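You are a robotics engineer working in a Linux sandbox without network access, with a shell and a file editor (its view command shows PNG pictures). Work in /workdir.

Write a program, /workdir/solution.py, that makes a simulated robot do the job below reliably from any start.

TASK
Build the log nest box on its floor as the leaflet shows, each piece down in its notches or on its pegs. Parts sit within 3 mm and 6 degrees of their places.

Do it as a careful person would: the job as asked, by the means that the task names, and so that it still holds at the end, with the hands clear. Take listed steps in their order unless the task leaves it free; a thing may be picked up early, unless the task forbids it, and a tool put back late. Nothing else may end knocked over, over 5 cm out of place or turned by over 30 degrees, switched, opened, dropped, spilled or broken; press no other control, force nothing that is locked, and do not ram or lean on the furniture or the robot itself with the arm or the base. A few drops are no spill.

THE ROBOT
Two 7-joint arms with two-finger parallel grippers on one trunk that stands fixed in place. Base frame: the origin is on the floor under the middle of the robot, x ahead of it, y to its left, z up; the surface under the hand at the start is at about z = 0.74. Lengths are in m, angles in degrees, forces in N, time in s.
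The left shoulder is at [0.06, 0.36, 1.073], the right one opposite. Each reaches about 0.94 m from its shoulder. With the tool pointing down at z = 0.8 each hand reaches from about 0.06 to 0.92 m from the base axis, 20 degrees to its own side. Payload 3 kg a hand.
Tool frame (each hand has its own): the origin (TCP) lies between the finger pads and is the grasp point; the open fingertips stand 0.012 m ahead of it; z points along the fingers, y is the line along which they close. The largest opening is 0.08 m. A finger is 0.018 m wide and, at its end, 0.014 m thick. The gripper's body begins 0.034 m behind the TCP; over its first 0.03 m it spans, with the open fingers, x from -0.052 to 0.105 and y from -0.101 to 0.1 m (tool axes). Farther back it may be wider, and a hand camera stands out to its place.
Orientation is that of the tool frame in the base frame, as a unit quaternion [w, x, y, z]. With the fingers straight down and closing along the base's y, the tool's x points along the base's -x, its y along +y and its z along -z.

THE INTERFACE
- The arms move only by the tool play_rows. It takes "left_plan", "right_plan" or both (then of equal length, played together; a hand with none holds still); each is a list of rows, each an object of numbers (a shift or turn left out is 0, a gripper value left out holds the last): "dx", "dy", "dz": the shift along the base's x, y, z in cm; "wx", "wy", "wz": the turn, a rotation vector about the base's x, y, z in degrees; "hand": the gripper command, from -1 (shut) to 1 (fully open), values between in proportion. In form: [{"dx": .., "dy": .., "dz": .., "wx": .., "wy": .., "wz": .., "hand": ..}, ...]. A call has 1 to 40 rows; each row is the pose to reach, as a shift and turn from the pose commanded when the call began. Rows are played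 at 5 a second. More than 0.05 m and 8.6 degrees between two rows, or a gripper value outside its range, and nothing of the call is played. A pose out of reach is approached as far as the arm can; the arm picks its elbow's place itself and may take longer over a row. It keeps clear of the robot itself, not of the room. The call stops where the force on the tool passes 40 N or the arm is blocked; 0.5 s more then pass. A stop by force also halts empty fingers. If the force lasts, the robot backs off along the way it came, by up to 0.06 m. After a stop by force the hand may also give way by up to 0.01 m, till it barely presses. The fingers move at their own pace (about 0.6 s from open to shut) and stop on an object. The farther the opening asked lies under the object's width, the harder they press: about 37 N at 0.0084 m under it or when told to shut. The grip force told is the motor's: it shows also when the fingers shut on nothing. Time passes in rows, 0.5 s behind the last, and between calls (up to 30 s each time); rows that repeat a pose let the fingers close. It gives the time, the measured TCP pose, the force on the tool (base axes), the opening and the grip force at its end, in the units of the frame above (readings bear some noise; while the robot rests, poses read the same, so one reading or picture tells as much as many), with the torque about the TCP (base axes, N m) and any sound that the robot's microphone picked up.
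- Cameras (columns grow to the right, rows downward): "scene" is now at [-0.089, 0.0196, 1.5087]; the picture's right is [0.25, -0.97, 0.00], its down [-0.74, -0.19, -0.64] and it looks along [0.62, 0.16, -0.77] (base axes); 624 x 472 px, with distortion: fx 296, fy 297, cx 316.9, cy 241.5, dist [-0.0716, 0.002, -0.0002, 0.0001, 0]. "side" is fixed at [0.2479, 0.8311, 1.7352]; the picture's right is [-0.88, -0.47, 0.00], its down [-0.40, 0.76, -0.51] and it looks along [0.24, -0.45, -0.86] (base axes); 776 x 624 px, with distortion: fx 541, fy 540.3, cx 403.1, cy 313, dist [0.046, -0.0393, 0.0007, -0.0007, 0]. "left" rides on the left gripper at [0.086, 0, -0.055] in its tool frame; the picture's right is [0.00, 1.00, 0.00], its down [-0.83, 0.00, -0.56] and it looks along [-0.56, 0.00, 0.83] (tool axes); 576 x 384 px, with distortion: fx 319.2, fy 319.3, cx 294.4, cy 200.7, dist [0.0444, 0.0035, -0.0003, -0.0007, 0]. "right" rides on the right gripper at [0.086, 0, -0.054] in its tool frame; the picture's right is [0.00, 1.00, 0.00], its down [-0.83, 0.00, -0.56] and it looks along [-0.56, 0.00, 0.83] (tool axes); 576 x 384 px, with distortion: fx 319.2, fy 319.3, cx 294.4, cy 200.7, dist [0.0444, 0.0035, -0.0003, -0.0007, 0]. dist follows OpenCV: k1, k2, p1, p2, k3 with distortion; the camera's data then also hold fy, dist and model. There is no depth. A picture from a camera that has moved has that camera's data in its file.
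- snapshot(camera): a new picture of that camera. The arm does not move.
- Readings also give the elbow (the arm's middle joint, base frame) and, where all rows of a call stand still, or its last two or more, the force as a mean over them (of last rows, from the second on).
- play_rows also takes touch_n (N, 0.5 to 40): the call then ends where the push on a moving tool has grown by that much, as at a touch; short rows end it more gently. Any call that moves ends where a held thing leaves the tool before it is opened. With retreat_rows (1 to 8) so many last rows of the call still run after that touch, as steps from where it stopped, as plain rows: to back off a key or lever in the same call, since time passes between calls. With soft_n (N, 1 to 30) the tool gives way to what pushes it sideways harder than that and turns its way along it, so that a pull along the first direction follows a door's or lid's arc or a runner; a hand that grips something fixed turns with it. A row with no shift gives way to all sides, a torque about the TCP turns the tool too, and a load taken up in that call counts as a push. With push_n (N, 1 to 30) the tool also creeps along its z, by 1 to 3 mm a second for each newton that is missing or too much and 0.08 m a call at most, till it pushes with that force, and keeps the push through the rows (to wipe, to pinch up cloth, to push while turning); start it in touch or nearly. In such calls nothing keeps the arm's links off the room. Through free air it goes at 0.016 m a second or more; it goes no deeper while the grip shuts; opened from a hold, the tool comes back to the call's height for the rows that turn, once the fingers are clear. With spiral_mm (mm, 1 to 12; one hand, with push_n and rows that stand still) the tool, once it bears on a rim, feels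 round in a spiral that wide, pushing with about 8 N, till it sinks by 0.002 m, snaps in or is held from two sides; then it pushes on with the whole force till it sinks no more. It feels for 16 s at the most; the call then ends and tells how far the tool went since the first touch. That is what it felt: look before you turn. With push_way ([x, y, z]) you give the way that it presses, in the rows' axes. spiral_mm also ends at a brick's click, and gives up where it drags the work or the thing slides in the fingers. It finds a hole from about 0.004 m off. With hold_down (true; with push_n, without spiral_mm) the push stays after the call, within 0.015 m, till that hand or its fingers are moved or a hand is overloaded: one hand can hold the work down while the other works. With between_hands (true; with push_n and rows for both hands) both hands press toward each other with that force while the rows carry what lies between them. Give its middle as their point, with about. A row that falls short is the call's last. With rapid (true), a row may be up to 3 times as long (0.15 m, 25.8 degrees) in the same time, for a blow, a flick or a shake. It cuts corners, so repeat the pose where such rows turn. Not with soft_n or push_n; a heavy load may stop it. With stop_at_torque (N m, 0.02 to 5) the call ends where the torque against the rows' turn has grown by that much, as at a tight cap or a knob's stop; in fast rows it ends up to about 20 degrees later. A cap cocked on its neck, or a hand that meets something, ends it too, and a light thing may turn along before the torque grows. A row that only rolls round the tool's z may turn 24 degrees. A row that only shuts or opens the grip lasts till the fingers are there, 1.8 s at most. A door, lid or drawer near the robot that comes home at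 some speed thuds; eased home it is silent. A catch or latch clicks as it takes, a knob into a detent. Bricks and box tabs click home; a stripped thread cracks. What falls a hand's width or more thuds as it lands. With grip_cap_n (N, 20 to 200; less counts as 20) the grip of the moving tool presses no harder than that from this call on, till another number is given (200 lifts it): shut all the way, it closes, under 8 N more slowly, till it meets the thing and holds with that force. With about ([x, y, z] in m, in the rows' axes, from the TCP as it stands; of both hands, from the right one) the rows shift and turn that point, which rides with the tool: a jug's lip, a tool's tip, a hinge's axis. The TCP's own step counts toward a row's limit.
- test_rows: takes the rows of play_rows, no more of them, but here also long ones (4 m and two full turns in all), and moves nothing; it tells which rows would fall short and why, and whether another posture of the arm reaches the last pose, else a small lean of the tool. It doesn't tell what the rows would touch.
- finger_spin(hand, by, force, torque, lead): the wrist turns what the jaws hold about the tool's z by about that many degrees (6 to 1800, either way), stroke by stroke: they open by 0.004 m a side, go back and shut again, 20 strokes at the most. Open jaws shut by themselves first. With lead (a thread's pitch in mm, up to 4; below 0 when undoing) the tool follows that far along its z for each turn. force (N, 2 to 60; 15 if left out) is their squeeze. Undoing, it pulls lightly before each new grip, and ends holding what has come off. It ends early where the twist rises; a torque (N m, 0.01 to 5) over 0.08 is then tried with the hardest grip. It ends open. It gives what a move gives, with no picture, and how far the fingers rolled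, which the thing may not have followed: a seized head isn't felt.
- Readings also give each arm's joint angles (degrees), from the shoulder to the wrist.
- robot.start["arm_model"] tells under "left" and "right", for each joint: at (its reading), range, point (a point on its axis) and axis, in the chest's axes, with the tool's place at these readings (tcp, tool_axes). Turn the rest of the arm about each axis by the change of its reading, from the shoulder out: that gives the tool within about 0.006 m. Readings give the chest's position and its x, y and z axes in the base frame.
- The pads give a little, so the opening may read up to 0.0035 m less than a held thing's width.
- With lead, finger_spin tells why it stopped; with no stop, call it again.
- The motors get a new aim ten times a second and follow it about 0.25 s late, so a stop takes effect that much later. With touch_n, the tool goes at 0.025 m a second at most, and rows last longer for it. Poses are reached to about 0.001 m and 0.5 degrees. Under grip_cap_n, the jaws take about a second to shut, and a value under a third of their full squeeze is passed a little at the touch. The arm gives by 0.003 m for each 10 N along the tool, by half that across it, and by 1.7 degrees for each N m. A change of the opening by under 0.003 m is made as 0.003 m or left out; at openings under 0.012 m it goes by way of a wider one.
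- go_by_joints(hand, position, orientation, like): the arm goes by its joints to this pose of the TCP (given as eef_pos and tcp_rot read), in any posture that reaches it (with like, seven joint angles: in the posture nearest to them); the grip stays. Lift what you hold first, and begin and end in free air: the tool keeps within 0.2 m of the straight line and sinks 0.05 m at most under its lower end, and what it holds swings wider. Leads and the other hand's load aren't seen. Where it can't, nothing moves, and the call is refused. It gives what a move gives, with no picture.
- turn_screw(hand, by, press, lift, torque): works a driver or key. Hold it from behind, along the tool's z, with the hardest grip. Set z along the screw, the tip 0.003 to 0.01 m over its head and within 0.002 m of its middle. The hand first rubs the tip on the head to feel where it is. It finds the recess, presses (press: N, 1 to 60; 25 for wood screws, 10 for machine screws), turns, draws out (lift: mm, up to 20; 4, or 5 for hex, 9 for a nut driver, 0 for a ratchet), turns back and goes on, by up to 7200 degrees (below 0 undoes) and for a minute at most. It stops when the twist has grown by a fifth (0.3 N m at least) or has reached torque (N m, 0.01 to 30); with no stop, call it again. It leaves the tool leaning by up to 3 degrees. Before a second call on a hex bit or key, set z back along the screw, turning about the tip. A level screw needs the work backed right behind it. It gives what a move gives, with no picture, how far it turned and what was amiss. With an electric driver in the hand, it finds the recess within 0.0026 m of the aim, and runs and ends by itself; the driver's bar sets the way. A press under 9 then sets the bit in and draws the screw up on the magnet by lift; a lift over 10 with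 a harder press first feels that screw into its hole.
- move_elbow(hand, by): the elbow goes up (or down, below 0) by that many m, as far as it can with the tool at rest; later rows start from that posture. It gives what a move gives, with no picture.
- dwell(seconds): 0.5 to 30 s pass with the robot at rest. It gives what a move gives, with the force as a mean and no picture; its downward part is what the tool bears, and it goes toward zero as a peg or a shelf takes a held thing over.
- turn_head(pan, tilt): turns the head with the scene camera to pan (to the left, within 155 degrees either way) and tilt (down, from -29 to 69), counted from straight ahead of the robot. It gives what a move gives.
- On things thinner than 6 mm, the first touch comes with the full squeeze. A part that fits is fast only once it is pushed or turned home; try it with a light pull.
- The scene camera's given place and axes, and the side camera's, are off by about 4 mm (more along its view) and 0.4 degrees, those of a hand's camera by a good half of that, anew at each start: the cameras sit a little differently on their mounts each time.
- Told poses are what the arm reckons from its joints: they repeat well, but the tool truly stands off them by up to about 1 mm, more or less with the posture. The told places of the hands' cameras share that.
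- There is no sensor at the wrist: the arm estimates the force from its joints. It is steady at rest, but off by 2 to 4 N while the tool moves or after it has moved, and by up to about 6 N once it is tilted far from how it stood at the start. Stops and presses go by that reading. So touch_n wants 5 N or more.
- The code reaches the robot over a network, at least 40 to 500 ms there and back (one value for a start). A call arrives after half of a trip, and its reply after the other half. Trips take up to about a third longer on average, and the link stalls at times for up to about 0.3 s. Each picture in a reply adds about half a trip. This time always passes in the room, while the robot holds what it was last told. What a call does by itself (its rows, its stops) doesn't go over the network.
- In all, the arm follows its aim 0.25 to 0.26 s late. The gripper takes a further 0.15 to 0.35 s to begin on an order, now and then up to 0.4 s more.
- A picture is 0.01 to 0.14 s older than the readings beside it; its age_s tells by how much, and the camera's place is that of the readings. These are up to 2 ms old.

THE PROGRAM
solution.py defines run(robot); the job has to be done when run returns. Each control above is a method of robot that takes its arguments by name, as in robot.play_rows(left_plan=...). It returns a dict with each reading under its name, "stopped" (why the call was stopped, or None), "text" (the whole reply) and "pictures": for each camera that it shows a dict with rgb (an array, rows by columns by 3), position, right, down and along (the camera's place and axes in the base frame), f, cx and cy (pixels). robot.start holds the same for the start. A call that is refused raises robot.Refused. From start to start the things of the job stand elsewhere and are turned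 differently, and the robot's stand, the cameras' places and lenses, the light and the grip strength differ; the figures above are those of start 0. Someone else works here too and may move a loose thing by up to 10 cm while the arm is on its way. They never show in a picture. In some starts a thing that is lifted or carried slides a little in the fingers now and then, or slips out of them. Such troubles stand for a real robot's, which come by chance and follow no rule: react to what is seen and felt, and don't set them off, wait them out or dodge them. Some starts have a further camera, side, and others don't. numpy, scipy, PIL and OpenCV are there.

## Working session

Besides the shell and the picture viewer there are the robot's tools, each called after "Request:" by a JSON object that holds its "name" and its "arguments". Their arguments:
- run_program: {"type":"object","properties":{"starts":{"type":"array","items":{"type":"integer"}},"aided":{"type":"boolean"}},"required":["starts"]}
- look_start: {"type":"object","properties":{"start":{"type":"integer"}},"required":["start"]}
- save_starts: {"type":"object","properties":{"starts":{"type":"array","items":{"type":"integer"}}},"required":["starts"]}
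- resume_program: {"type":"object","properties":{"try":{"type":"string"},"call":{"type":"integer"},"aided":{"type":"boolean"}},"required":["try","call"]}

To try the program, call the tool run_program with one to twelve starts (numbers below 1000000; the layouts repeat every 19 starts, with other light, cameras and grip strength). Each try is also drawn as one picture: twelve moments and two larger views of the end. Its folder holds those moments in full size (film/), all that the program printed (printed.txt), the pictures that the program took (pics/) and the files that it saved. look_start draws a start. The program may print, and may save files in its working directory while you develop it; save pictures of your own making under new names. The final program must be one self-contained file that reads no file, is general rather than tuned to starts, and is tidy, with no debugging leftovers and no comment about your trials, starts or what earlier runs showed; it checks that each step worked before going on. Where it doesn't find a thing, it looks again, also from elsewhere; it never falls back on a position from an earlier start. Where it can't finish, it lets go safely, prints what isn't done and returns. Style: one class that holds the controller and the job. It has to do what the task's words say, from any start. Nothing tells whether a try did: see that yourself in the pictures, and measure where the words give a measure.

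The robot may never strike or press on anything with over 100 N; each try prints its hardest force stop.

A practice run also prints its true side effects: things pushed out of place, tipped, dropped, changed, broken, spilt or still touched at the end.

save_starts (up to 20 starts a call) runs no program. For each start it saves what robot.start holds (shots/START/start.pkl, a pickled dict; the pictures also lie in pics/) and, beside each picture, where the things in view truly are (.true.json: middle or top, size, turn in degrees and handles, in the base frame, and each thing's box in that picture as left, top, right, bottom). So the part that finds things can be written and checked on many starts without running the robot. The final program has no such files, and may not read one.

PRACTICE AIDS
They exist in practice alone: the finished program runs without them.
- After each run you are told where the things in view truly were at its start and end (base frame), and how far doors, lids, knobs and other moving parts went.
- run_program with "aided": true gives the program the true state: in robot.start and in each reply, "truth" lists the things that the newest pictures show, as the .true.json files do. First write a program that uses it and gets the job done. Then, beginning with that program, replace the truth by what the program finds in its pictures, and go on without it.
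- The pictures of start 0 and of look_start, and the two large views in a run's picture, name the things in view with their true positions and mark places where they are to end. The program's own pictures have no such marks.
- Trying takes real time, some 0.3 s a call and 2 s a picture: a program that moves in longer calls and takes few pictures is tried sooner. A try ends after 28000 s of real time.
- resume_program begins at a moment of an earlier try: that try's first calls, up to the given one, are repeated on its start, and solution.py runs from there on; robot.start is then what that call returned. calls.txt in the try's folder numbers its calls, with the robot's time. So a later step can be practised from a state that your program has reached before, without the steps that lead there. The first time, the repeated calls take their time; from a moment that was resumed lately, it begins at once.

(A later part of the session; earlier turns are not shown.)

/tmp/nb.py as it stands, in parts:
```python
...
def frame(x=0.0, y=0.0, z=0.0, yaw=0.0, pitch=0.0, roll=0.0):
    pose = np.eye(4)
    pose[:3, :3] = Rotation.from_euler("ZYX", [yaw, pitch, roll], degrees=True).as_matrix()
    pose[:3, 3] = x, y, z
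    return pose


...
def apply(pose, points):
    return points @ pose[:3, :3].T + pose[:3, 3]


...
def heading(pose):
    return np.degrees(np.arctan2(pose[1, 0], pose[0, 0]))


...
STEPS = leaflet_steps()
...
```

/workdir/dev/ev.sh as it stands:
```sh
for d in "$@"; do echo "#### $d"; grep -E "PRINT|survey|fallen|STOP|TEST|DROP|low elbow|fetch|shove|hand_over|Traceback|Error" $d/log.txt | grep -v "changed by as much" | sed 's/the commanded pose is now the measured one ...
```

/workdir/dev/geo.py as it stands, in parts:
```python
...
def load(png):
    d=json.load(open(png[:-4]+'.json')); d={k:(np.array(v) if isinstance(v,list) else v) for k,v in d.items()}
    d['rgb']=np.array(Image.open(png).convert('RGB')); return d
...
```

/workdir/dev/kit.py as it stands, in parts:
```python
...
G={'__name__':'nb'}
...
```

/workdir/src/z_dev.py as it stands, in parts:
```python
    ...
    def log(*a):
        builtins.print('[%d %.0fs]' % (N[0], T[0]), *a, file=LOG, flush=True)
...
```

Request:
{"name": "run_program", "arguments": {"starts": [38,39,40,41,42,43,44,46]}}

```text
start 38: the program ran to its end; ended at 915 s after 383 calls; force stops 0; side effects: none; picture: runs/020_start38/film.png
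truly, at the start (base frame, m): nest box floor middle [0.543, 0.223, 0.755], turned -179.0 degrees; long notched log middle [0.367, 0.389, 0.751], turned -95.0 degrees; long notched log middle [0.43, 0.433, 0.751], turned -92.0 degrees; short notched log middle [0.413, 0.009, 0.751], turned 53.0 degrees; short notched log middle [0.758, -0.043, 0.751], turned -83.0 degrees; long notched log middle [0.482, 0.431, 0.751], turned -84.0 degrees; long notched log middle [0.538, 0.452, 0.751], turned -87.0 degrees; short notched log middle [0.5, 0.0, 0.751], turned 93.0 degrees; short notched log middle [0.562, -0.006, 0.751], turned -94.0 degrees; long notched log middle [0.585, 0.435, 0.751], turned -90.0 degrees; long notched log middle [0.636, 0.469, 0.751], turned 81.0 degrees; short notched log middle [0.513, -0.269, 0.751], turned -1.0 degrees; short notched log middle [0.621, 0.003, 0.751], turned -98.0 degrees; long notched log middle [0.685, 0.435, 0.751], turned -90.0 degrees; long notched log middle [0.767, 0.409, 0.751], turned 116.0 degrees; holed gable middle [0.468, -0.116, 0.771], turned -88.0 degrees
truly, at the end (base frame, m): nest box floor middle [0.544, 0.223, 0.755], turned -179.0 degrees; long notched log middle [0.545, 0.27, 0.838], turned 1.0 degrees; long notched log middle [0.543, 0.271, 0.771], turned -179.0 degrees; short notched log middle [0.478, 0.222, 0.782], turned 91.0 degrees; short notched log middle [0.479, 0.221, 0.827], turned -89.0 degrees; long notched log middle [0.545, 0.175, 0.771], turned -179.0 degrees; long notched log middle [0.544, 0.27, 0.793], turned 1.0 degrees; short notched log middle [0.61, 0.224, 0.782], turned 91.0 degrees; short notched log middle [0.479, 0.222, 0.804], turned -89.0 degrees; long notched log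 middle [0.544, 0.271, 0.815], turned 1.0 degrees; long notched log middle [0.546, 0.174, 0.838], turned 1.0 degrees; short notched log middle [0.611, 0.223, 0.827], turned -89.0 degrees; short notched log middle [0.611, 0.224, 0.804], turned -89.0 degrees; long notched log middle [0.545, 0.175, 0.793], turned -179.0 degrees; long notched log middle [0.545, 0.175, 0.815], turned -179.0 degrees; holed gable middle [0.612, 0.222, 0.869], turned -179.0 degrees
[114] Step 5: the left hand met something.
[383] The nest box is built.
built 20 real 2581

start 39: the program ran to its end; ended at 773 s after 377 calls; force stops 0; side effects: none; picture: runs/020_start39/film.png
truly, at the start (base frame, m): nest box floor middle [0.532, 0.249, 0.755], turned -4.0 degrees; long notched log middle [0.432, 0.498, 0.751], turned -94.0 degrees; long notched log middle [0.485, 0.485, 0.751], turned -90.0 degrees; short notched log middle [0.432, 0.02, 0.751], turned -85.0 degrees; short notched log middle [0.485, 0.021, 0.751], turned -85.0 degrees; long notched log middle [0.534, 0.482, 0.751], turned -87.0 degrees; long notched log middle [0.585, 0.485, 0.751], turned -90.0 degrees; short notched log middle [0.535, 0.05, 0.751], turned -89.0 degrees; short notched log middle [0.592, 0.04, 0.751], turned -91.0 degrees; long notched log middle [0.628, 0.53, 0.751], turned -89.0 degrees; long notched log middle [0.687, 0.453, 0.751], turned -91.0 degrees; short notched log middle [0.635, 0.035, 0.751], turned -90.0 degrees; short notched log middle [0.69, 0.004, 0.751], turned -81.0 degrees; long notched log middle [0.768, 0.475, 0.751], turned 82.0 degrees; long notched log middle [0.785, 0.632, 0.751], turned -168.0 degrees; holed gable middle [0.63, -0.245, 0.771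], turned -129.0 degrees
truly, at the end (base frame, m): nest box floor middle [0.532, 0.249, 0.755], turned -4.0 degrees; long notched log middle [0.529, 0.201, 0.793], turned 176.0 degrees; long notched log middle [0.537, 0.297, 0.815], turned 176.0 degrees; short notched log middle [0.599, 0.244, 0.804], turned -94.0 degrees; short notched log middle [0.467, 0.254, 0.782], turned -94.0 degrees; long notched log middle [0.53, 0.201, 0.815], turned 176.0 degrees; long notched log middle [0.537, 0.296, 0.838], turned 176.0 degrees; short notched log middle [0.598, 0.244, 0.782], turned -94.0 degrees; short notched log middle [0.468, 0.253, 0.827], turned -94.0 degrees; long notched log middle [0.53, 0.201, 0.838], turned 176.0 degrees; long notched log middle [0.536, 0.297, 0.771], turned 176.0 degrees; short notched log middle [0.599, 0.244, 0.827], turned -94.0 degrees; short notched log middle [0.467, 0.253, 0.804], turned -94.0 degrees; long notched log middle [0.529, 0.201, 0.771], turned -4.0 degrees; long notched log middle [0.536, 0.297, 0.793], turned 176.0 degrees; holed gable middle [0.468, 0.253, 0.869], turned -4.0 degrees
[170] Step 10: the left fingers did not close on their part.
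[377] The nest box is built.
built 20 real 2272

start 40: the program ran to its end; ended at 744 s after 356 calls; force stops 0; side effects: none; picture: runs/020_start40/film.png
truly, at the start (base frame, m): nest box floor middle [0.573, 0.088, 0.755], turned -6.0 degrees; long notched log middle [0.425, 0.402, 0.751], turned -94.0 degrees; long notched log middle [0.484, 0.337, 0.751], turned -94.0 degrees; short notched log middle [0.48, -0.073, 0.751], turned -12.0 degrees; short notched log middle [0.414, 0.09, 0.751], turned 94.0 degrees; long notched log middle [0.539, 0.344, 0.751], turned -89.0 degrees; long notched log middle [0.585, 0.335, 0.751], turned -90.0 degrees; short notched log middle [0.709, -0.126, 0.751], turned -112.0 degrees; short notched log middle [0.592, -0.144, 0.751], turned -89.0 degrees; long notched log middle [0.636, 0.301, 0.751], turned -93.0 degrees; long notched log middle [0.687, 0.334, 0.751], turned -87.0 degrees; short notched log middle [0.635, -0.115, 0.751], turned -90.0 degrees; short notched log middle [0.844, -0.183, 0.751], turned 118.0 degrees; long notched log middle [0.741, 0.343, 0.751], turned -87.0 degrees; long notched log middle [0.804, 0.32, 0.751], turned -89.0 degrees; holed gable middle [0.55, -0.283, 0.771], turned -85.0 degrees
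truly, at the end (base frame, m): nest box floor middle [0.573, 0.088, 0.755], turned -6.0 degrees; long notched log middle [0.568, 0.04, 0.771], turned 174.0 degrees; long notched log middle [0.578, 0.136, 0.771], turned 174.0 degrees; short notched log middle [0.507, 0.095, 0.782], turned 84.0 degrees; short notched log middle [0.639, 0.081, 0.782], turned 84.0 degrees; long notched log middle [0.579, 0.136, 0.838], turned -5.0 degrees; long notched log middle [0.569, 0.04, 0.815], turned -5.0 degrees; short notched log middle [0.639, 0.082, 0.804], turned -96.0 degrees; short notched log middle [0.64, 0.082, 0.827], turned -95.0 degrees; long notched log middle [0.578, 0.136, 0.793], turned -5.0 degrees; long notched log middle [0.569, 0.04, 0.793], turned -5.0 degrees; short notched log middle [0.508, 0.094, 0.804], turned -95.0 degrees; short notched log middle [0.508, 0.094, 0.827], turned -95.0 degrees; long notched log middle [0.578, 0.136, 0.815], turned -5.0 degrees; long notched log middle [0.57, 0.04, 0.838], turned -5.0 degrees; holed gable middle [0.64, 0.082, 0.869], turned -5.0 degrees
[356] The nest box is built.
built 20 real 2123

start 41: the program ran to its end; ended at 866 s after 379 calls; force stops 0; side effects: none; picture: runs/020_start41/film.png
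truly, at the start (base frame, m): nest box floor middle [0.585, 0.262, 0.755], turned 175.0 degrees; long notched log middle [0.414, 0.359, 0.751], turned 81.0 degrees; long notched log middle [0.473, 0.512, 0.751], turned -91.0 degrees; short notched log middle [0.421, 0.118, 0.751], turned -89.0 degrees; short notched log middle [0.479, 0.024, 0.751], turned -89.0 degrees; long notched log middle [0.517, 0.468, 0.751], turned -88.0 degrees; long notched log middle [0.584, 0.49, 0.751], turned -95.0 degrees; short notched log middle [0.531, 0.043, 0.751], turned -95.0 degrees; short notched log middle [0.585, 0.072, 0.751], turned -89.0 degrees; long notched log middle [0.64, 0.47, 0.751], turned -89.0 degrees; long notched log middle [0.685, 0.485, 0.751], turned -90.0 degrees; short notched log middle [0.663, 0.039, 0.751], turned -71.0 degrees; short notched log middle [0.798, -0.004, 0.751], turned -96.0 degrees; long notched log middle [0.759, 0.425, 0.751], turned -106.0 degrees; long notched log middle [0.62, 0.637, 0.751], turned 163.0 degrees; holed gable middle [0.451, -0.18, 0.771], turned -158.0 degrees
truly, at the end (base frame, m): nest box floor middle [0.585, 0.262, 0.755], turned 175.0 degrees; long notched log middle [0.589, 0.309, 0.771], turned -5.0 degrees; long notched log middle [0.582, 0.214, 0.838], turned 175.0 degrees; short notched log middle [0.651, 0.256, 0.782], turned -95.0 degrees; short notched log middle [0.652, 0.256, 0.827], turned -95.0 degrees; long notched log middle [0.59, 0.31, 0.838], turned -5.0 degrees; long notched log middle [0.581, 0.214, 0.793], turned -5.0 degrees; short notched log middle [0.52, 0.267, 0.804], turned -95.0 degrees; short notched log middle [0.652, 0.256, 0.804], turned -95.0 degrees; long notched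 log middle [0.59, 0.31, 0.815], turned -5.0 degrees; long notched log middle [0.582, 0.214, 0.815], turned 175.0 degrees; short notched log middle [0.52, 0.267, 0.782], turned -95.0 degrees; short notched log middle [0.52, 0.268, 0.827], turned -95.0 degrees; long notched log middle [0.581, 0.214, 0.771], turned 175.0 degrees; long notched log middle [0.59, 0.309, 0.793], turned 175.0 degrees; holed gable middle [0.652, 0.257, 0.869], turned 175.0 degrees
[57] Step 2: the left hand met something.
[379] The nest box is built.
built 20 real 2479

start 42: the program ran to its end; ended at 921 s after 396 calls; force stops 0; side effects: none; picture: runs/020_start42/film.png
truly, at the start (base frame, m): nest box floor middle [0.431, 0.179, 0.755], turned -173.0 degrees; long notched log middle [0.331, 0.463, 0.751], turned -88.0 degrees; long notched log middle [0.413, 0.445, 0.751], turned -86.0 degrees; short notched log middle [0.341, -0.038, 0.751], turned -88.0 degrees; short notched log middle [0.395, -0.045, 0.751], turned -91.0 degrees; long notched log middle [0.402, 0.306, 0.751], turned 1.0 degrees; long notched log middle [0.49, 0.451, 0.751], turned -94.0 degrees; short notched log middle [0.441, -0.03, 0.751], turned -91.0 degrees; short notched log middle [0.485, -0.015, 0.751], turned -90.0 degrees; long notched log middle [0.543, 0.43, 0.751], turned -91.0 degrees; long notched log middle [0.585, 0.435, 0.751], turned -90.0 degrees; short notched log middle [0.533, -0.024, 0.751], turned -94.0 degrees; short notched log middle [0.61, 0.02, 0.751], turned -104.0 degrees; long notched log middle [0.635, 0.435, 0.751], turned -90.0 degrees; long notched log middle [0.763, 0.546, 0.751], turned 149.0 degrees; holed gable middle [0.428, -0.264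, 0.771], turned 60.0 degrees
truly, at the end (base frame, m): nest box floor middle [0.47, 0.176, 0.755], turned -173.0 degrees; long notched log middle [0.465, 0.223, 0.838], turned 6.0 degrees; long notched log middle [0.476, 0.128, 0.793], turned -173.0 degrees; short notched log middle [0.536, 0.183, 0.782], turned -83.0 degrees; short notched log middle [0.536, 0.183, 0.827], turned -84.0 degrees; long notched log middle [0.476, 0.128, 0.771], turned 7.0 degrees; long notched log middle [0.464, 0.223, 0.793], turned -174.0 degrees; short notched log middle [0.405, 0.168, 0.827], turned -84.0 degrees; short notched log middle [0.536, 0.183, 0.804], turned -83.0 degrees; long notched log middle [0.476, 0.127, 0.838], turned -174.0 degrees; long notched log middle [0.465, 0.223, 0.815], turned -174.0 degrees; short notched log middle [0.405, 0.168, 0.804], turned -83.0 degrees; short notched log middle [0.404, 0.168, 0.782], turned -83.0 degrees; long notched log middle [0.476, 0.128, 0.815], turned -174.0 degrees; long notched log middle [0.464, 0.224, 0.771], turned -173.0 degrees; holed gable middle [0.537, 0.182, 0.869], turned -174.0 degrees
[47] Step 1: the house is no longer as it was.
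[396] The nest box is built.
built 20 real 2555

start 43: the program ran to its end; ended at 1009 s after 462 calls; force stops 0; side effects: none; picture: runs/020_start43/film.png
truly, at the start (base frame, m): nest box floor middle [0.54, 0.119, 0.755], turned 169.0 degrees; long notched log middle [0.418, 0.331, 0.751], turned -88.0 degrees; long notched log middle [0.485, 0.335, 0.751], turned -90.0 degrees; short notched log middle [0.441, -0.156, 0.751], turned -92.0 degrees; short notched log middle [0.493, -0.118, 0.751], turned -87.0 degrees; long notched log middle [0.535, 0.335, 0.751], turned -90.0 degrees; long notched log middle [0.585, 0.335, 0.751], turned -90.0 degrees; short notched log middle [0.544, -0.124, 0.751], turned -89.0 degrees; short notched log middle [0.6, -0.129, 0.751], turned 78.0 degrees; long notched log middle [0.635, 0.335, 0.751], turned -90.0 degrees; long notched log middle [0.674, 0.434, 0.751], turned 90.0 degrees; short notched log middle [0.732, -0.076, 0.751], turned 8.0 degrees; short notched log middle [0.802, -0.214, 0.751], turned 84.0 degrees; long notched log middle [0.734, 0.328, 0.751], turned -88.0 degrees; long notched log middle [0.903, 0.352, 0.751], turned 90.0 degrees; holed gable middle [0.436, -0.328, 0.771], turned -17.0 degrees
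truly, at the end (base frame, m): nest box floor middle [0.54, 0.119, 0.755], turned 169.0 degrees; long notched log middle [0.549, 0.166, 0.771], turned -11.0 degrees; long notched log middle [0.533, 0.072, 0.815], turned -10.0 degrees; short notched log middle [0.606, 0.107, 0.827], turned -100.0 degrees; short notched log middle [0.606, 0.107, 0.804], turned -101.0 degrees; long notched log middle [0.55, 0.167, 0.838], turned -11.0 degrees; long notched log middle [0.532, 0.072, 0.771], turned -11.0 degrees; short notched log middle [0.476, 0.131, 0.804], turned -101.0 degrees; short notched log middle [0.476, 0.131, 0.782], turned 79.0 degrees; long notched log middle [0.55, 0.166, 0.793], turned 169.0 degrees; long notched log middle [0.532, 0.072, 0.793], turned 169.0 degrees; short notched log middle [0.606, 0.107, 0.782], turned 79.0 degrees; short notched log middle [0.476, 0.131, 0.827], turned 80.0 degrees; long notched log middle [0.55, 0.166, 0.815], turned -10.0 degrees; long notched log middle [0.532, 0.072, 0.838], turned 169.0 degrees; holed gable middle [0.476, 0.132, 0.869], turned -11.0 degrees
[59] Step 2: the long log left the fingers.
[97] Step 2: the long log left the fingers.
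[135] Step 2: the long log left the fingers.
[462] The nest box is built.
built 20 real 2802

start 44: the program ran to its end; ended at 722 s after 341 calls; force stops 0; side effects: none; picture: runs/020_start44/film.png
truly, at the start (base frame, m): nest box floor middle [0.531, 0.176, 0.755], turned -175.0 degrees; long notched log middle [0.422, 0.382, 0.751], turned -83.0 degrees; long notched log middle [0.483, 0.389, 0.751], turned -85.0 degrees; short notched log middle [0.481, -0.032, 0.751], turned -82.0 degrees; short notched log middle [0.51, -0.327, 0.751], turned -21.0 degrees; long notched log middle [0.531, 0.4, 0.751], turned -90.0 degrees; long notched log middle [0.591, 0.395, 0.751], turned -91.0 degrees; short notched log middle [0.539, -0.042, 0.751], turned -94.0 degrees; short notched log middle [0.593, -0.055, 0.751], turned -93.0 degrees; long notched log middle [0.635, 0.385, 0.751], turned -90.0 degrees; long notched log middle [0.686, 0.364, 0.751], turned 95.0 degrees; short notched log middle [0.641, -0.026, 0.751], turned -88.0 degrees; short notched log middle [0.689, -0.063, 0.751], turned -93.0 degrees; long notched log middle [0.634, 0.536, 0.751], turned -179.0 degrees; long notched log middle [0.798, 0.391, 0.751], turned 58.0 degrees; holed gable middle [0.596, -0.171, 0.771], turned -89.0 degrees
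truly, at the end (base frame, m): nest box floor middle [0.531, 0.176, 0.755], turned -175.0 degrees; long notched log middle [0.536, 0.128, 0.771], turned 5.0 degrees; long notched log middle [0.528, 0.223, 0.793], turned 5.0 degrees; short notched log middle [0.466, 0.17, 0.782], turned -85.0 degrees; short notched log middle [0.599, 0.181, 0.827], turned -85.0 degrees; long notched log middle [0.537, 0.127, 0.815], turned -175.0 degrees; long notched log middle [0.529, 0.223, 0.838], turned 5.0 degrees; short notched log middle [0.597, 0.181, 0.782], turned -85.0 degrees; short notched log middle [0.467, 0.169, 0.804], turned -85.0 degrees; long notched log middle [0.537, 0.127, 0.838], turned -175.0 degrees; long notched log middle [0.528, 0.223, 0.815], turned 5.0 degrees; short notched log middle [0.598, 0.181, 0.804], turned -85.0 degrees; short notched log middle [0.467, 0.169, 0.827], turned -85.0 degrees; long notched log middle [0.527, 0.223, 0.771], turned -175.0 degrees; long notched log middle [0.536, 0.128, 0.793], turned 5.0 degrees; holed gable middle [0.599, 0.18, 0.869], turned -175.0 degrees
[341] The nest box is built.
built 20 real 2083

start 46: the program ran to its end; ended at 985 s after 493 calls; force stops 0; side effects: none; picture: runs/020_start46/film.png
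truly, at the start (base frame, m): nest box floor middle [0.597, 0.28, 0.755], turned -174.0 degrees; long notched log middle [0.425, 0.55, 0.751], turned -81.0 degrees; long notched log middle [0.497, 0.534, 0.751], turned -90.0 degrees; short notched log middle [0.425, 0.168, 0.751], turned 79.0 degrees; short notched log middle [0.531, 0.073, 0.751], turned -77.0 degrees; long notched log middle [0.535, 0.535, 0.751], turned -90.0 degrees; long notched log middle [0.629, 0.495, 0.751], turned -88.0 degrees; short notched log middle [0.715, -0.157, 0.751], turned -29.0 degrees; short notched log middle [0.592, 0.076, 0.751], turned -90.0 degrees; long notched log middle [0.754, 0.706, 0.751], turned 84.0 degrees; long notched log middle [0.696, 0.55, 0.751], turned -85.0 degrees; short notched log middle [0.637, 0.066, 0.751], turned -88.0 degrees; short notched log middle [0.707, 0.088, 0.751], turned -83.0 degrees; long notched log middle [0.606, 0.705, 0.751], turned -9.0 degrees; long notched log middle [0.877, 0.628, 0.751], turned 98.0 degrees; holed gable middle [0.531, -0.073, 0.771], turned -61.0 degrees
truly, at the end (base frame, m): nest box floor middle [0.597, 0.281, 0.755], turned -174.0 degrees; long notched log middle [0.593, 0.328, 0.793], turned -174.0 degrees; long notched log middle [0.602, 0.233, 0.838], turned -174.0 degrees; short notched log middle [0.532, 0.274, 0.782], turned 96.0 degrees; short notched log middle [0.663, 0.287, 0.782], turned -84.0 degrees; long notched log middle [0.593, 0.329, 0.815], turned -174.0 degrees; long notched log middle [0.602, 0.233, 0.771], turned -174.0 degrees; short notched log middle [0.663, 0.288, 0.827], turned -84.0 degrees; short notched log middle [0.532, 0.274, 0.827], turned -84.0 degrees; long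 notched log middle [0.602, 0.233, 0.815], turned 6.0 degrees; long notched log middle [0.603, 0.233, 0.793], turned -174.0 degrees; short notched log middle [0.663, 0.287, 0.804], turned -84.0 degrees; short notched log middle [0.532, 0.274, 0.804], turned -84.0 degrees; long notched log middle [0.592, 0.328, 0.771], turned 6.0 degrees; long notched log middle [0.593, 0.329, 0.838], turned 6.0 degrees; holed gable middle [0.663, 0.288, 0.869], turned -174.0 degrees
[173] Step 10: the long log left the fingers.
[254] Step 13: the left fingers did not close on their part.
[321] Step 14: the long log left the fingers.
[388] Step 16: the gable left the fingers.
[493] The nest box is built.
built 20 real 2788
```

```bash
cd /workdir; bash dev/ev.sh runs/020_start* | cut -c1-170; cat dev/ends.py; python dev/ends.py runs/020_start*; python - <<'EOF'
import pickle
F,S,TR,TO=pickle.load(open('runs/019_start28/fits.pkl','rb')); n=max(TR); t=TR[n]; print(str(t)[:900])
EOF
```

```text
#### runs/020_start38
[39 101s] survey house 0 [0.82 0.84 0.84 0.86] 30s
[98 252s] == step 5 fetch left roof [0.735 0.177] -> [0.768 0.62 ] cost 3.5 open 30 grip [ 0. 0. 19.5 0. 0. 0. ] 1s
[114 296s] PRINT Step 5: the left hand met something.
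[145 346s] survey house 4 [0.81 0.85 0.85 0.87] 20s
[383 915s] PRINT The nest box is built.
#### runs/020_start39
[39 88s] survey house 0 [0.78 0.85 0.86 0.86] 29s
[170 355s] PRINT Step 10: the left fingers did not close on their part.
[202 397s] survey house 9 [0.78 0.87 0.88 0.88] 17s
[307 627s] == step 17 fetch left ridge [ 0.848 -0.071] -> [ 0.768 -0.004] cost 15.2 open 38 grip [-86. 0. 7. 0. -22. 0.] 1s
[377 773s] PRINT The nest box is built.
#### runs/020_start40
[39 94s] survey house 0 [0.81 0.87 0.87 0.88] 31s
[112 252s] == step 6 fetch left roof [0.766 0.099] -> [0.528 0.62 ] cost 6.6 open 30 grip [15. 0. 19.5 0. 0. 0. ] 1s
[212 457s] == step 12 fetch right short log [ 0.843 -0.181] -> [ 0.696 -0.1 ] cost 16.1 open 38 grip [-3. -0.7 5.9 7. 0. 0. ] 2s
[356 744s] PRINT The nest box is built.
#### runs/020_start41
[39 100s] survey house 0 [0.73 0.82 0.84 0.85] 31s
[57 148s] PRINT Step 2: the left hand met something.
[88 194s] survey house 1 [0.74 0.82 0.84 0.85] 20s
[146 339s] == step 6 fetch left roof [0.774 0.197] -> [0.816 0.548] cost 5.1 open 30 grip [ 0. 0. 19.5 0. 0. 0. ] 1s
[379 866s] PRINT The nest box is built.
#### runs/020_start42
[39 99s] survey house 0 [0.85 0.86 0.86 0.87] 29s
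[47 126s] PRINT Step 1: the house is no longer as it was.
[84 186s] survey house 0 [0.86 0.86 0.87 0.87] 19s
[158 384s] == step 6 fetch left roof [0.651 0.215] -> [0.816 0.524] cost 4.5 open 30 grip [-28. 0. 19.5 0. 0. 0. ] 1s
[396 920s] PRINT The nest box is built.
#### runs/020_start43
[39 94s] survey house 0 [0.8 0.82 0.83 0.84] 29s
[59 147s] STOP left stopped in row 5 (left hand): the held thing left the tool; [0.4845, 0.3548, 0.8055] [1.6, 1.1, 0.9] 0.0 {}
[59 147s] PRINT Step 2: the long log left the fingers.
[90 192s] survey house 1 [0.81 0.81 0.83 0.83] 20s
[97 232s] STOP left stopped in row 7 (left hand): the held thing left the tool; [0.7347, 0.311, 0.8398] [-0.3, 2.0, -2.7] 0.0 {}
[97 232s] PRINT Step 2: the long log left the fingers.
[128 275s] survey house 1 [0.78 0.82 0.83 0.84] 20s
[135 314s] STOP left stopped in row 8 (left hand): the held thing left the tool; [0.5345, 0.356, 0.8458] [0.5, -0.4, -0.9] 0.0 {}
[135 314s] PRINT Step 2: the long log left the fingers.
[167 361s] survey house 1 [0.78 0.8 0.83 0.85] 23s
[344 765s] == step 14 fetch left long log [0.903 0.353] -> [0.816 0.332] cost 24.4 open 29 grip [-18. -3.9 10.7 20. 0. 0. ] 1s
[462 1009s] PRINT The nest box is built.
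#### runs/020_start44
[39 92s] survey house 0 [0.86 0.87 0.87 0.87] 30s
[96 211s] == step 5 fetch left roof [0.729 0.151] -> [0.792 0.572] cost 3.4 open 30 grip [ 0. 0. 19.5 0. 0. 0. ] 1s
[341 722s] PRINT The nest box is built.
#### runs/020_start46
[39 91s] survey house 0 [0.76 0.79 0.81 0.83] 29s
[168 347s] == step 10 fetch left long log [0.496 0.535] -> [0.696 0.5 ] cost 21.8 open 29 grip [-18. 2.6 9. -16. 0. 0. ] 3s
[173 362s] STOP left stopped in row 7 (left hand): the held thing left the tool; [0.471, 0.5173, 0.84] [-0.7, -0.8, -0.3] 0.0 {}
[173 362s] PRINT Step 10: the long log left the fingers.
[204 402s] survey house 9 [0.76 0.77 0.81 0.83] 16s
[254 512s] PRINT Step 13: the left fingers did not close on their part.
[285 552s] survey house 12 [0.79 0.79 0.81 0.85] 17s
[301 597s] == step 14 fetch left long log [0.875 0.63 ] -> [0.768 0.572] cost 28.7 open 29 grip [-85. 3.9 10.7 -20. 0. 0. ] 1s
[321 639s] STOP left stopped in row 5 (left hand): the held thing left the tool; [0.7523, 0.5642, 0.7995] [-0.6, 0.7, -0.5] 0.0 {}
[321 639s] PRINT Step 14: the long log left the fingers.
[352 681s] survey house 13 [0.77 0.8 0.82 0.85] 18s
[388 770s] STOP left stopped in row 7 (left hand): the held thing left the tool; [0.5301, -0.0712, 0.8781] [-0.8, 0.0, -0.5] 0.0 {}
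[388 770s] PRINT Step 16: the gable left the fingers.
[419 814s] survey house 15 [0.79 0.79 0.82 0.85] 16s
[493 985s] PRINT The nest box is built.
# the program's own last close picture of each run, with the model drawn at the nominal places
from kit import *
ims=[]
for d in sys.argv[1:]:
    fs=sorted(glob.glob(d+'/pics/*.png'),key=lambda f:int(os.path.basename(f).split('_')[0]))
    a=cv2.resize(np.array(Image.open(fs[-1]).convert('RGB')),(576,384)); b=np.array(Image.open(sorted(glob.glob(d+'/film/*.png'))[-1]).convert('RGB'))
    b=cv2.resize(b,(int(b.shape[1]*384/b.shape[0]),384)); b=cv2.resize(b,(512,384))
    im=np.hstack([a,b]); cv2.putText(im,d.split('/')[-1],(8,22),0,.7,(255,255,255),2); ims.append(im)
tile(ims,2,'v/a.png',.85)
[{'name': 'nest box floor', 'centre': [0.5, 0.134, 0.755], 'size': [0.21, 0.17, 0.031], 'yaw': -169.0, 'tilt': 0, 'foot_top_z': [0.74, 0.771]}, {'name': 'long notched log', 'centre': [0.508, 0.087, 0.816], 'size': [0.188, 0.022, 0.022], 'yaw': 11.0, 'tilt': 0, 'foot_top_z': [0.805, 0.827]}, {'name': 'long notched log', 'centre': [0.509, 0.087, 0.771], 'size': [0.188, 0.022, 0.022], 'yaw': 11.0, 'tilt': 0, 'foot_top_z': [0.76, 0.782]}, {'name': 'short notched log', 'centre': [0.564, 0.146, 0.782], 'size': [0.152, 0.022, 0.022], 'yaw': 101.0, 'tilt': 0, 'foot_top_z': [0.771, 0.793]}, {'name': 'short notched log', 'centre': [0.435, 0.121, 0.827], 'size': [0.152, 0.022, 0.022], 'yaw': -79.0, 'tilt': 0, 'foot_top_z': [0.816, 0.838]}, {'name': 'long notched log', 'centre': [0.491, 0.181, 0.771], 'size': [0.188, 0.022, 0.022], 'yaw': -169.0, 'tilt': 0, 'foot_top_z': [0.76, 0.782]}, {'name': 'lo
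```

View /workdir/v/a.png

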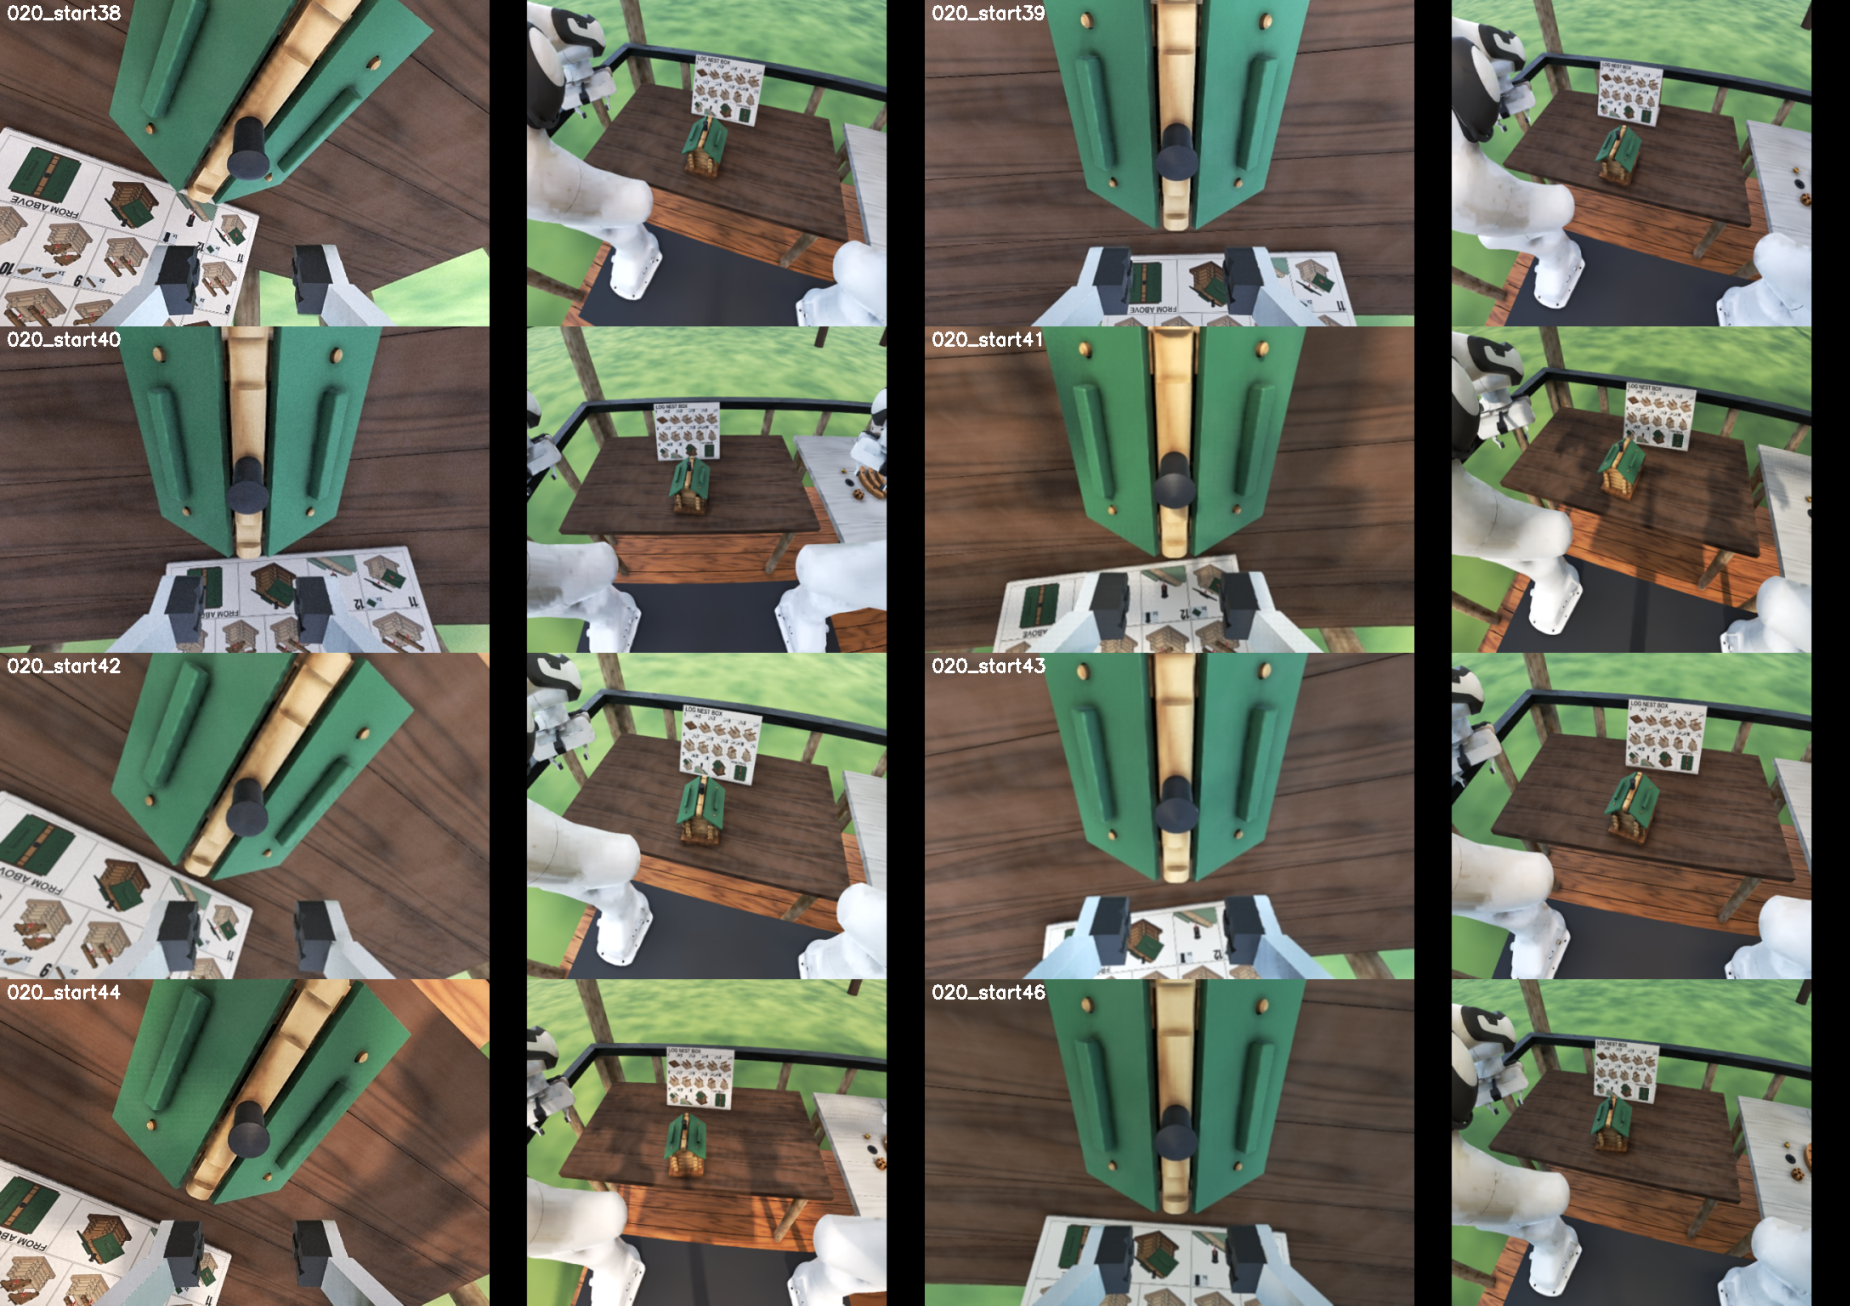

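```bash
cd /workdir; cat > dev/t19.py <<'EOF'
# placement errors in the base frame
from kit import *
import re
from collections import defaultdict
R=defaultdict(list)
for d in sys.argv[1:]:
    F,S,TR,TO=pickle.load(open(d+'/fits.pkl','rb')); L=open(d+'/log.txt').read().split('\n'); step=None
    for l in L:
        m=re.match(r'\[(\d+) \d+s\] == step (\d+) (\w+) (\w+)',l)
        if m: step=(int(m[2]),m[3],m[4]); continue
        m=re.match(r'\[(\d+) \d+s\]    lower short (\S+) dF \[(.*?)\] w \S+ err \[(.*?)\]',l)
        if m and step[1]=='build_in' and float(m[2])<3:
            n=int(m[1]); f=[f for f in F if f[0]==n-1]
            if not f: continue
            floor=f[-1][4][0][1]; kind,place=STEPS[step[0]-1]; G=floor@place
            e=np.array(m[4].split(),float); h,pos,q,w,force,j=TO[n]; T=np.eye(4); T[:3,:3]=Rotation.from_quat(np.roll(q,-1)).as_matrix()
            # the goal may be turned by 180 about its upright: take the side from the held part's fit
            P=[p for k,p in f[-1][4] if k==kind][-1]
            if P[:3,0]@G[:3,0]<0: G2=G@frame(yaw=180)
            else: G2=G
            eb=G2[:3,:3]@e[:3]; cam=T[:3,0]; 
            R[kind,h].append(np.r_[eb,e[5],np.array(m[3].split(),float),eb@T[:3,0],eb@T[:3,1],cam[0]])
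for k,v in sorted(R.items()):
    v=np.array(v); print(k,len(v),'err base',v[:,:3].mean(0).round(2),'sd',v[:,:3].std(0).round(2),'yaw %.2f sd %.2f'%(v[:,3].mean(),v[:,3].std()),'dF',v[:,4:7].mean(0).round(1),'tool xy',v[:,7:9].mean(0).round(2),'cam x %.2f'%v[:,9].mean())
EOF
python dev/t19.py runs/020_start* runs/014_start* runs/015_start*; sed -n 1,40p runs/020_start44/log.txt | cut -c1-150
```

```text
('chimney', 'left') 7 err base [ 0.22  0.12 -0.4 ] sd [0.49 0.31 0.23] yaw 0.03 sd 0.22 dF [-0.5 -0.5  0.3] tool xy [-0.23  0.21] cam x -0.91
('chimney', 'right') 7 err base [ 0.02 -0.23  0.37] sd [0.25 0.19 0.86] yaw -0.03 sd 0.22 dF [ 0.2 -0.3  1.9] tool xy [0.53 0.02] cam x -0.46
('gable', 'left') 13 err base [0.25 0.02 0.28] sd [0.42 0.3  0.42] yaw 0.08 sd 0.16 dF [-0.6 -0.   0.9] tool xy [-0.2   0.18] cam x -0.46
('gable', 'right') 17 err base [0.19 0.3  0.18] sd [0.48 0.38 0.35] yaw -0.03 sd 0.17 dF [ 0.1 -0.4  1.3] tool xy [-0.23  0.03] cam x -0.27
('long log', 'left') 121 err base [ 0.19 -0.11  0.98] sd [0.36 0.41 0.59] yaw -0.00 sd 0.17 dF [-0.5  0.3  2.7] tool xy [-0.16 -0.03] cam x -0.68
('long log', 'right') 3 err base [-0.02 -0.18  0.93] sd [0.34 0.33 0.17] yaw -0.10 sd 0.08 dF [ 0.3 -0.3  2. ] tool xy [ 0.08 -0.03] cam x -0.13
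('ridge', 'left') 5 err base [ 0.4  -0.34  1.16] sd [0.36 0.34 0.17] yaw 0.04 sd 0.14 dF [-1.8  0.   3.6] tool xy [-0.25 -0.22] cam x -0.80
('ridge', 'right') 10 err base [-0.02  0.15  1.24] sd [0.47 0.3  0.24] yaw -0.05 sd 0.14 dF [-0.7 -0.1  3.1] tool xy [-0.06 -0.05] cam x -0.61
('roof', 'left') 27 err base [ 0.24 -0.07  1.19] sd [0.53 0.91 0.49] yaw -0.04 sd 0.15 dF [ 0.3 -0.   3.6] tool xy [-0.14  0.12] cam x -0.75
('roof', 'right') 1 err base [ 0.97 -0.72  0.92] sd [0. 0. 0.] yaw -0.20 sd 0.00 dF [1.9 1.  3.8] tool xy [ 0.49 -0.3 ] cam x -0.21
('short log', 'left') 61 err base [ 0.25 -0.02  0.82] sd [0.36 0.37 0.36] yaw -0.02 sd 0.18 dF [-0.4  0.   2.4] tool xy [-0.11  0.16] cam x -0.37
('short log', 'right') 32 err base [0.14 0.14 0.87] sd [0.39 0.35 0.53] yaw -0.01 sd 0.19 dF [-0.2  0.2  2.2] tool xy [-0.15 -0.08] cam x -0.26
[30 41s] mounts [-0.   0.2 -0.1 -0.1 -0.  -0.1] [ 1.1  1.1 -3.6 -0.1 -0.   0.3]
[39 92s] mounts [-0.2  0.2 -0.2 -0.1  0.  -0.1] [ 1.2  1.1 -3.9 -0.2 -0.   0.3]
[39 92s] survey from 0 house 0 {'gable': 2, 'chimney': 1, 'ridge': 1, 'long log': 8, 'short log': 6, 'roof': 2} [0.86 0.87 0.87 0.87] 30s
[40 92s] == step 1 build_in left long log [0.423 0.382] -> [0.536 0.129] cost 7.2 open 38 grip [-18.    0.    4.5   0.    0.    0. ] 7s
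[42 108s]    fit long log [-1.   0.8  0.7  0.  -0.  -0. ] like 0.75 agr 0.78 amt 287 rolled 0.59
[47 120s]    search long log [ 2.6  0.6 -0.3 -0.5 -0.  -0.6] agr 0.76
[47 120s]    fit floor [ 0.4  0.  -0.3 -0.   0.  -0.1] like 0.72 agr 0.74 amt 358 
[49 122s]    search long log [ 2.4  0.6 -0.9 -0.5  0.2 -0.5] agr 0.79
[49 122s]    fit floor [-0.1  0.1 -0.1 -0.   0.  -0. ] like 0.74 agr 0.76 amt 180 
[50 126s]    lower short 0.33 dF [-1.7 -0.8  0.4] w 0.0212 err [-0.3  0.1  0.3  0.2  0.   0.1]
[53 129s]    fit floor [-0.2 -0.1 -0.1  0.   0.   0.1] like 0.79 agr 0.79 amt 528 
[53 129s]    fit long log [-0.4 -0.3  1.   0.2  0.5  0.1] like 0.83 agr 0.85 amt 284 rolled 0.66
[54 129s] == step 2 build_in left long log [0.635 0.537] -> [0.528 0.225] cost 7.7 open 38 grip [-18.    0.    4.5   0.    0.    0. ] 4s
[56 137s]    fit long log [-0.8 -0.1  0.7 -0.  -0.  -0.1] like 0.76 agr 0.82 amt 261 rolled 0.60
[61 149s]    search long log [ 1.4  0.5 -1.2 -0.2  0.1 -0.4] agr 0.71
[61 149s]    fit floor [ 0.1 -0.7 -0.1 -0.  -0.   0. ] like 0.69 agr 0.75 amt 474 
[63 150s]    search long log [ 1.4  0.6 -1.1 -0.4  0.2  0.1] agr 0.76
[63 150s]    fit floor [ 0.3 -0.  -0.3 -0.1 -0.  -0. ] like 0.81 agr 0.84 amt 207 
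[64 154s]    lower short 0.93 dF [-0.8  1.   4.8] w 0.0209 err [-0.2  0.6  0.9 -0.2  0.1  0.2]
[67 158s]    fit floor [-0.2 -0.1  0.2 -0.1 -0.  -0. ] like 0.73 agr 0.77 amt 677 
[67 158s]    fit long log [-1.8  0.2  2.6 -0.4  0.7  0.2] like 0.79 agr 0.81 amt 286 rolled 0.62
[68 158s] == step 3 build_in left short log [ 0.483 -0.031] -> [0.467 0.17 ] cost 6.6 open 38 grip [-3.   0.   4.5  0.   0.   0. ] 3s
[70 165s]    fit short log [ 0.7  0.4  0.4  0.  -0.   0.1] like 0.89 agr 0.89 amt 273 rolled 0.65
[75 176s]    search short log [ 0.8  0.6 -0.3 -0.1  0.5 -0.5] agr 0.73
[75 176s]    fit floor [ 0.4  0.4 -0.1 -0.  -0.   0. ] like 0.76 agr 0.81 amt 481 
[77 178s]    search short log [ 0.4  0.6  0.1 -0.   0.4 -0.4] agr 0.76
[77 178s]    fit floor [ 0.3 -0.1  0.2  0.   0.  -0.1] like 0.79 agr 0.80 amt 259 
[78 181s] STOP left stopped in row 13 (left hand): the force on the tool changed by as much as was asked; the commanded pose now lies on the row's lin
[78 181s]    lower short 1.41 dF [1.3 0.7 1.7] w 0.0212 err [ 0.2 -0.3  1.4 -0.  -0.3  0. ]
[81 185s]    fit floor [-0.2  0.3 -0.1 -0.  -0.   0.1] like 0.55 agr 0.79 amt 641 
[81 185s]    fit short log [-1.4  0.   2.8  0.9  1.1 -0. ] like 0.84 agr 0.84 amt 274 rolled 0.60
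[82 185s] == step 4 build_in left short log [ 0.54  -0.042] -> [0.599 0.182] cost 7.0 open 38 grip [-3.   0.   4.5  0.   0.   0. ] 3s
[84 190s]    fit short log [ 0.4  0.5  0.4  0.   0.  -0.1] like 0.90 agr 0.90 amt 273 rolled 0.65
[89 201s]    search short log [-0.2  0.5 -0.1 -0.   0.2 -0.5] agr 0.75
[89 201s]    fit floor [-0.7 -0.3 -0.1 -0.   0.   0.1] like 0.70 agr 0.83 amt 483 
[91 203s]    search short log [-0.6  0.5  0.2 -0.1  0.2 -0.4] agr 0.77
[91 203s]    fit floor [ 0.7  0.3  0.4  0.1 -0.   0. ] like 0.68 agr 0.77 amt 274 
[92 207s]    lower short 1.65 dF [-2.7 -0.3  4. ] w 0.0212 err [ 0.4 -0.2  1.7  0.1 -0.2  0. ]
[95 211s]    fit floor [ 0.   0.2 -0.   0.   0.  -0.1] like 0.38 agr 0.78 amt 657 
[95 211s]    fit short log [-1.2  0.1  2.4  0.2  1.   0. ] like 0.85 agr 0.86 amt 276 rolled 0.62
```

```bash
cd /workdir; cat > dev/t20.py <<'EOF'
# vision bias at the last sighting before lowering, against the truth (tool-level frame: x towards the camera)
from kit import *
import re
from collections import defaultdict
R=defaultdict(list); NAME={'long log':'long notched log','short log':'short notched log','gable':'holed gable'}
def samples(dirs):
  for d in dirs:
    F,S,TR,TO=pickle.load(open(d+'/fits.pkl','rb')); L=open(d+'/log.txt').read().split('\n'); step=None
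    for l in L:
        m=re.match(r'\[(\d+) \d+s\] == step (\d+) (\w+) (\w+)',l)
        if m: step=(int(m[2]),m[3],m[4]); continue
        m=re.match(r'\[(\d+) \d+s\]    lower short (\S+) dF',l)
        if m and step[1]=='build_in':
            n=int(m[1]); f=[f for f in F if f[0]==n-1]; kind,place=STEPS[step[0]-1]
            if not f or n-1 not in TR or kind not in NAME: continue
            floor=f[-1][4][0][1]; P=[p for k,p in f[-1][4] if k==kind][-1]; c=apply(P,np.array([0,0,.0308 if kind=='gable' else 0]))
            th=TR[n-1]; t=[t for t in th if t['name']==NAME[kind] and norm(np.array(t['centre'])-c)<.008]; fl=[t for t in th if 'floor' in t['name']]
            if not t or not fl: continue
            h,pos,q,w,force,j=TO[n-2]; T=frame(*pos); T[:3,:3]=Rotation.from_quat(np.roll(q,-1)).as_matrix()
            yield Record(d=d,n=n-1,step=step[0],kind=kind,hand=h,T=T,width=w,floor=floor,P=P,c=c,true=np.array(t[0]['centre']),tfloor=np.array(fl[0]['centre'][:2]+[.74]),short=float(m[2]),f=f[-1],before=f[0][5][0],truth=th)
if __name__=='__main__':
  for s in samples(sys.argv[1:]):
    A=frame(yaw=heading(s.T))[:3,:3]; ep=(s.c-s.true)*1e3; ef=(s.floor[:3,3]-s.tfloor)*1e3
    dev=(s.P-s.before)[:3,3]*1e3
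    R[s.kind].append(np.r_[ep@A,ef@A,(ep-ef)@A,(ep-ef)[:2],dev@A,s.short,s.step])
  np.set_printoptions(precision=2,suppress=True,linewidth=200)
  for k,v in sorted(R.items()):
    v=np.array(v)
    for name,w in (('early',v[v[:,-1]<=6]),('late',v[v[:,-1]>6])):
        if len(w): print(k,name,len(w),'part',w[:,:3].mean(0),w[:,:3].std(0),'floor',w[:,3:6].mean(0),w[:,3:6].std(0),'\n      rel',w[:,6:9].mean(0),w[:,6:9].std(0),'base',w[:,9:11].mean(0),'dev',np.median(w[:,11:14],0),'short %.2f'%np.median(w[:,14]))
EOF
python dev/t20.py runs/014_start* runs/015_start* runs/016_start*
```

```text
gable late 7 part [-0.18 -0.09 -0.55] [1.08 0.72 0.65] floor [-0.32 -0.23  1.17] [1.67 1.68 0.29] 
      rel [ 0.14  0.13 -1.72] [0.84 1.25 0.64] base [-0.74  0.47] dev [ 0.68 -0.21 -0.64] short 0.22
long log early 44 part [ 0.03 -0.16  0.7 ] [1.1  0.63 0.59] floor [-0.25 -0.1   0.08] [1.25 0.95 0.45] 
      rel [ 0.28 -0.06  0.62] [0.56 0.72 0.62] base [-0.26  0.28] dev [ 0.25 -0.18  0.56] short 0.94
long log late 31 part [-0.03  0.06  0.79] [1.11 0.53 0.75] floor [-0.32 -0.06  0.72] [1.46 1.09 0.41] 
      rel [0.29 0.12 0.08] [0.64 0.79 0.74] base [-0.49  0.34] dev [-0.02 -0.    0.34] short 1.14
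short log early 22 part [0.26 0.19 0.62] [0.86 0.49 0.5 ] floor [0.03 0.44 0.23] [0.77 1.07 0.27] 
      rel [ 0.23 -0.25  0.4 ] [0.39 0.8  0.51] base [-0.04  0.3 ] dev [-0.01  0.21  0.31] short 0.90
short log late 36 part [ 0.28 -0.05  0.45] [1.04 0.7  0.58] floor [-0.02  0.2   0.82] [1.25 1.52 0.42] 
      rel [ 0.31 -0.25 -0.37] [0.53 1.02 0.54] base [-0.47  0.38] dev [ 0.01 -0.07  0.12] short 0.75
```

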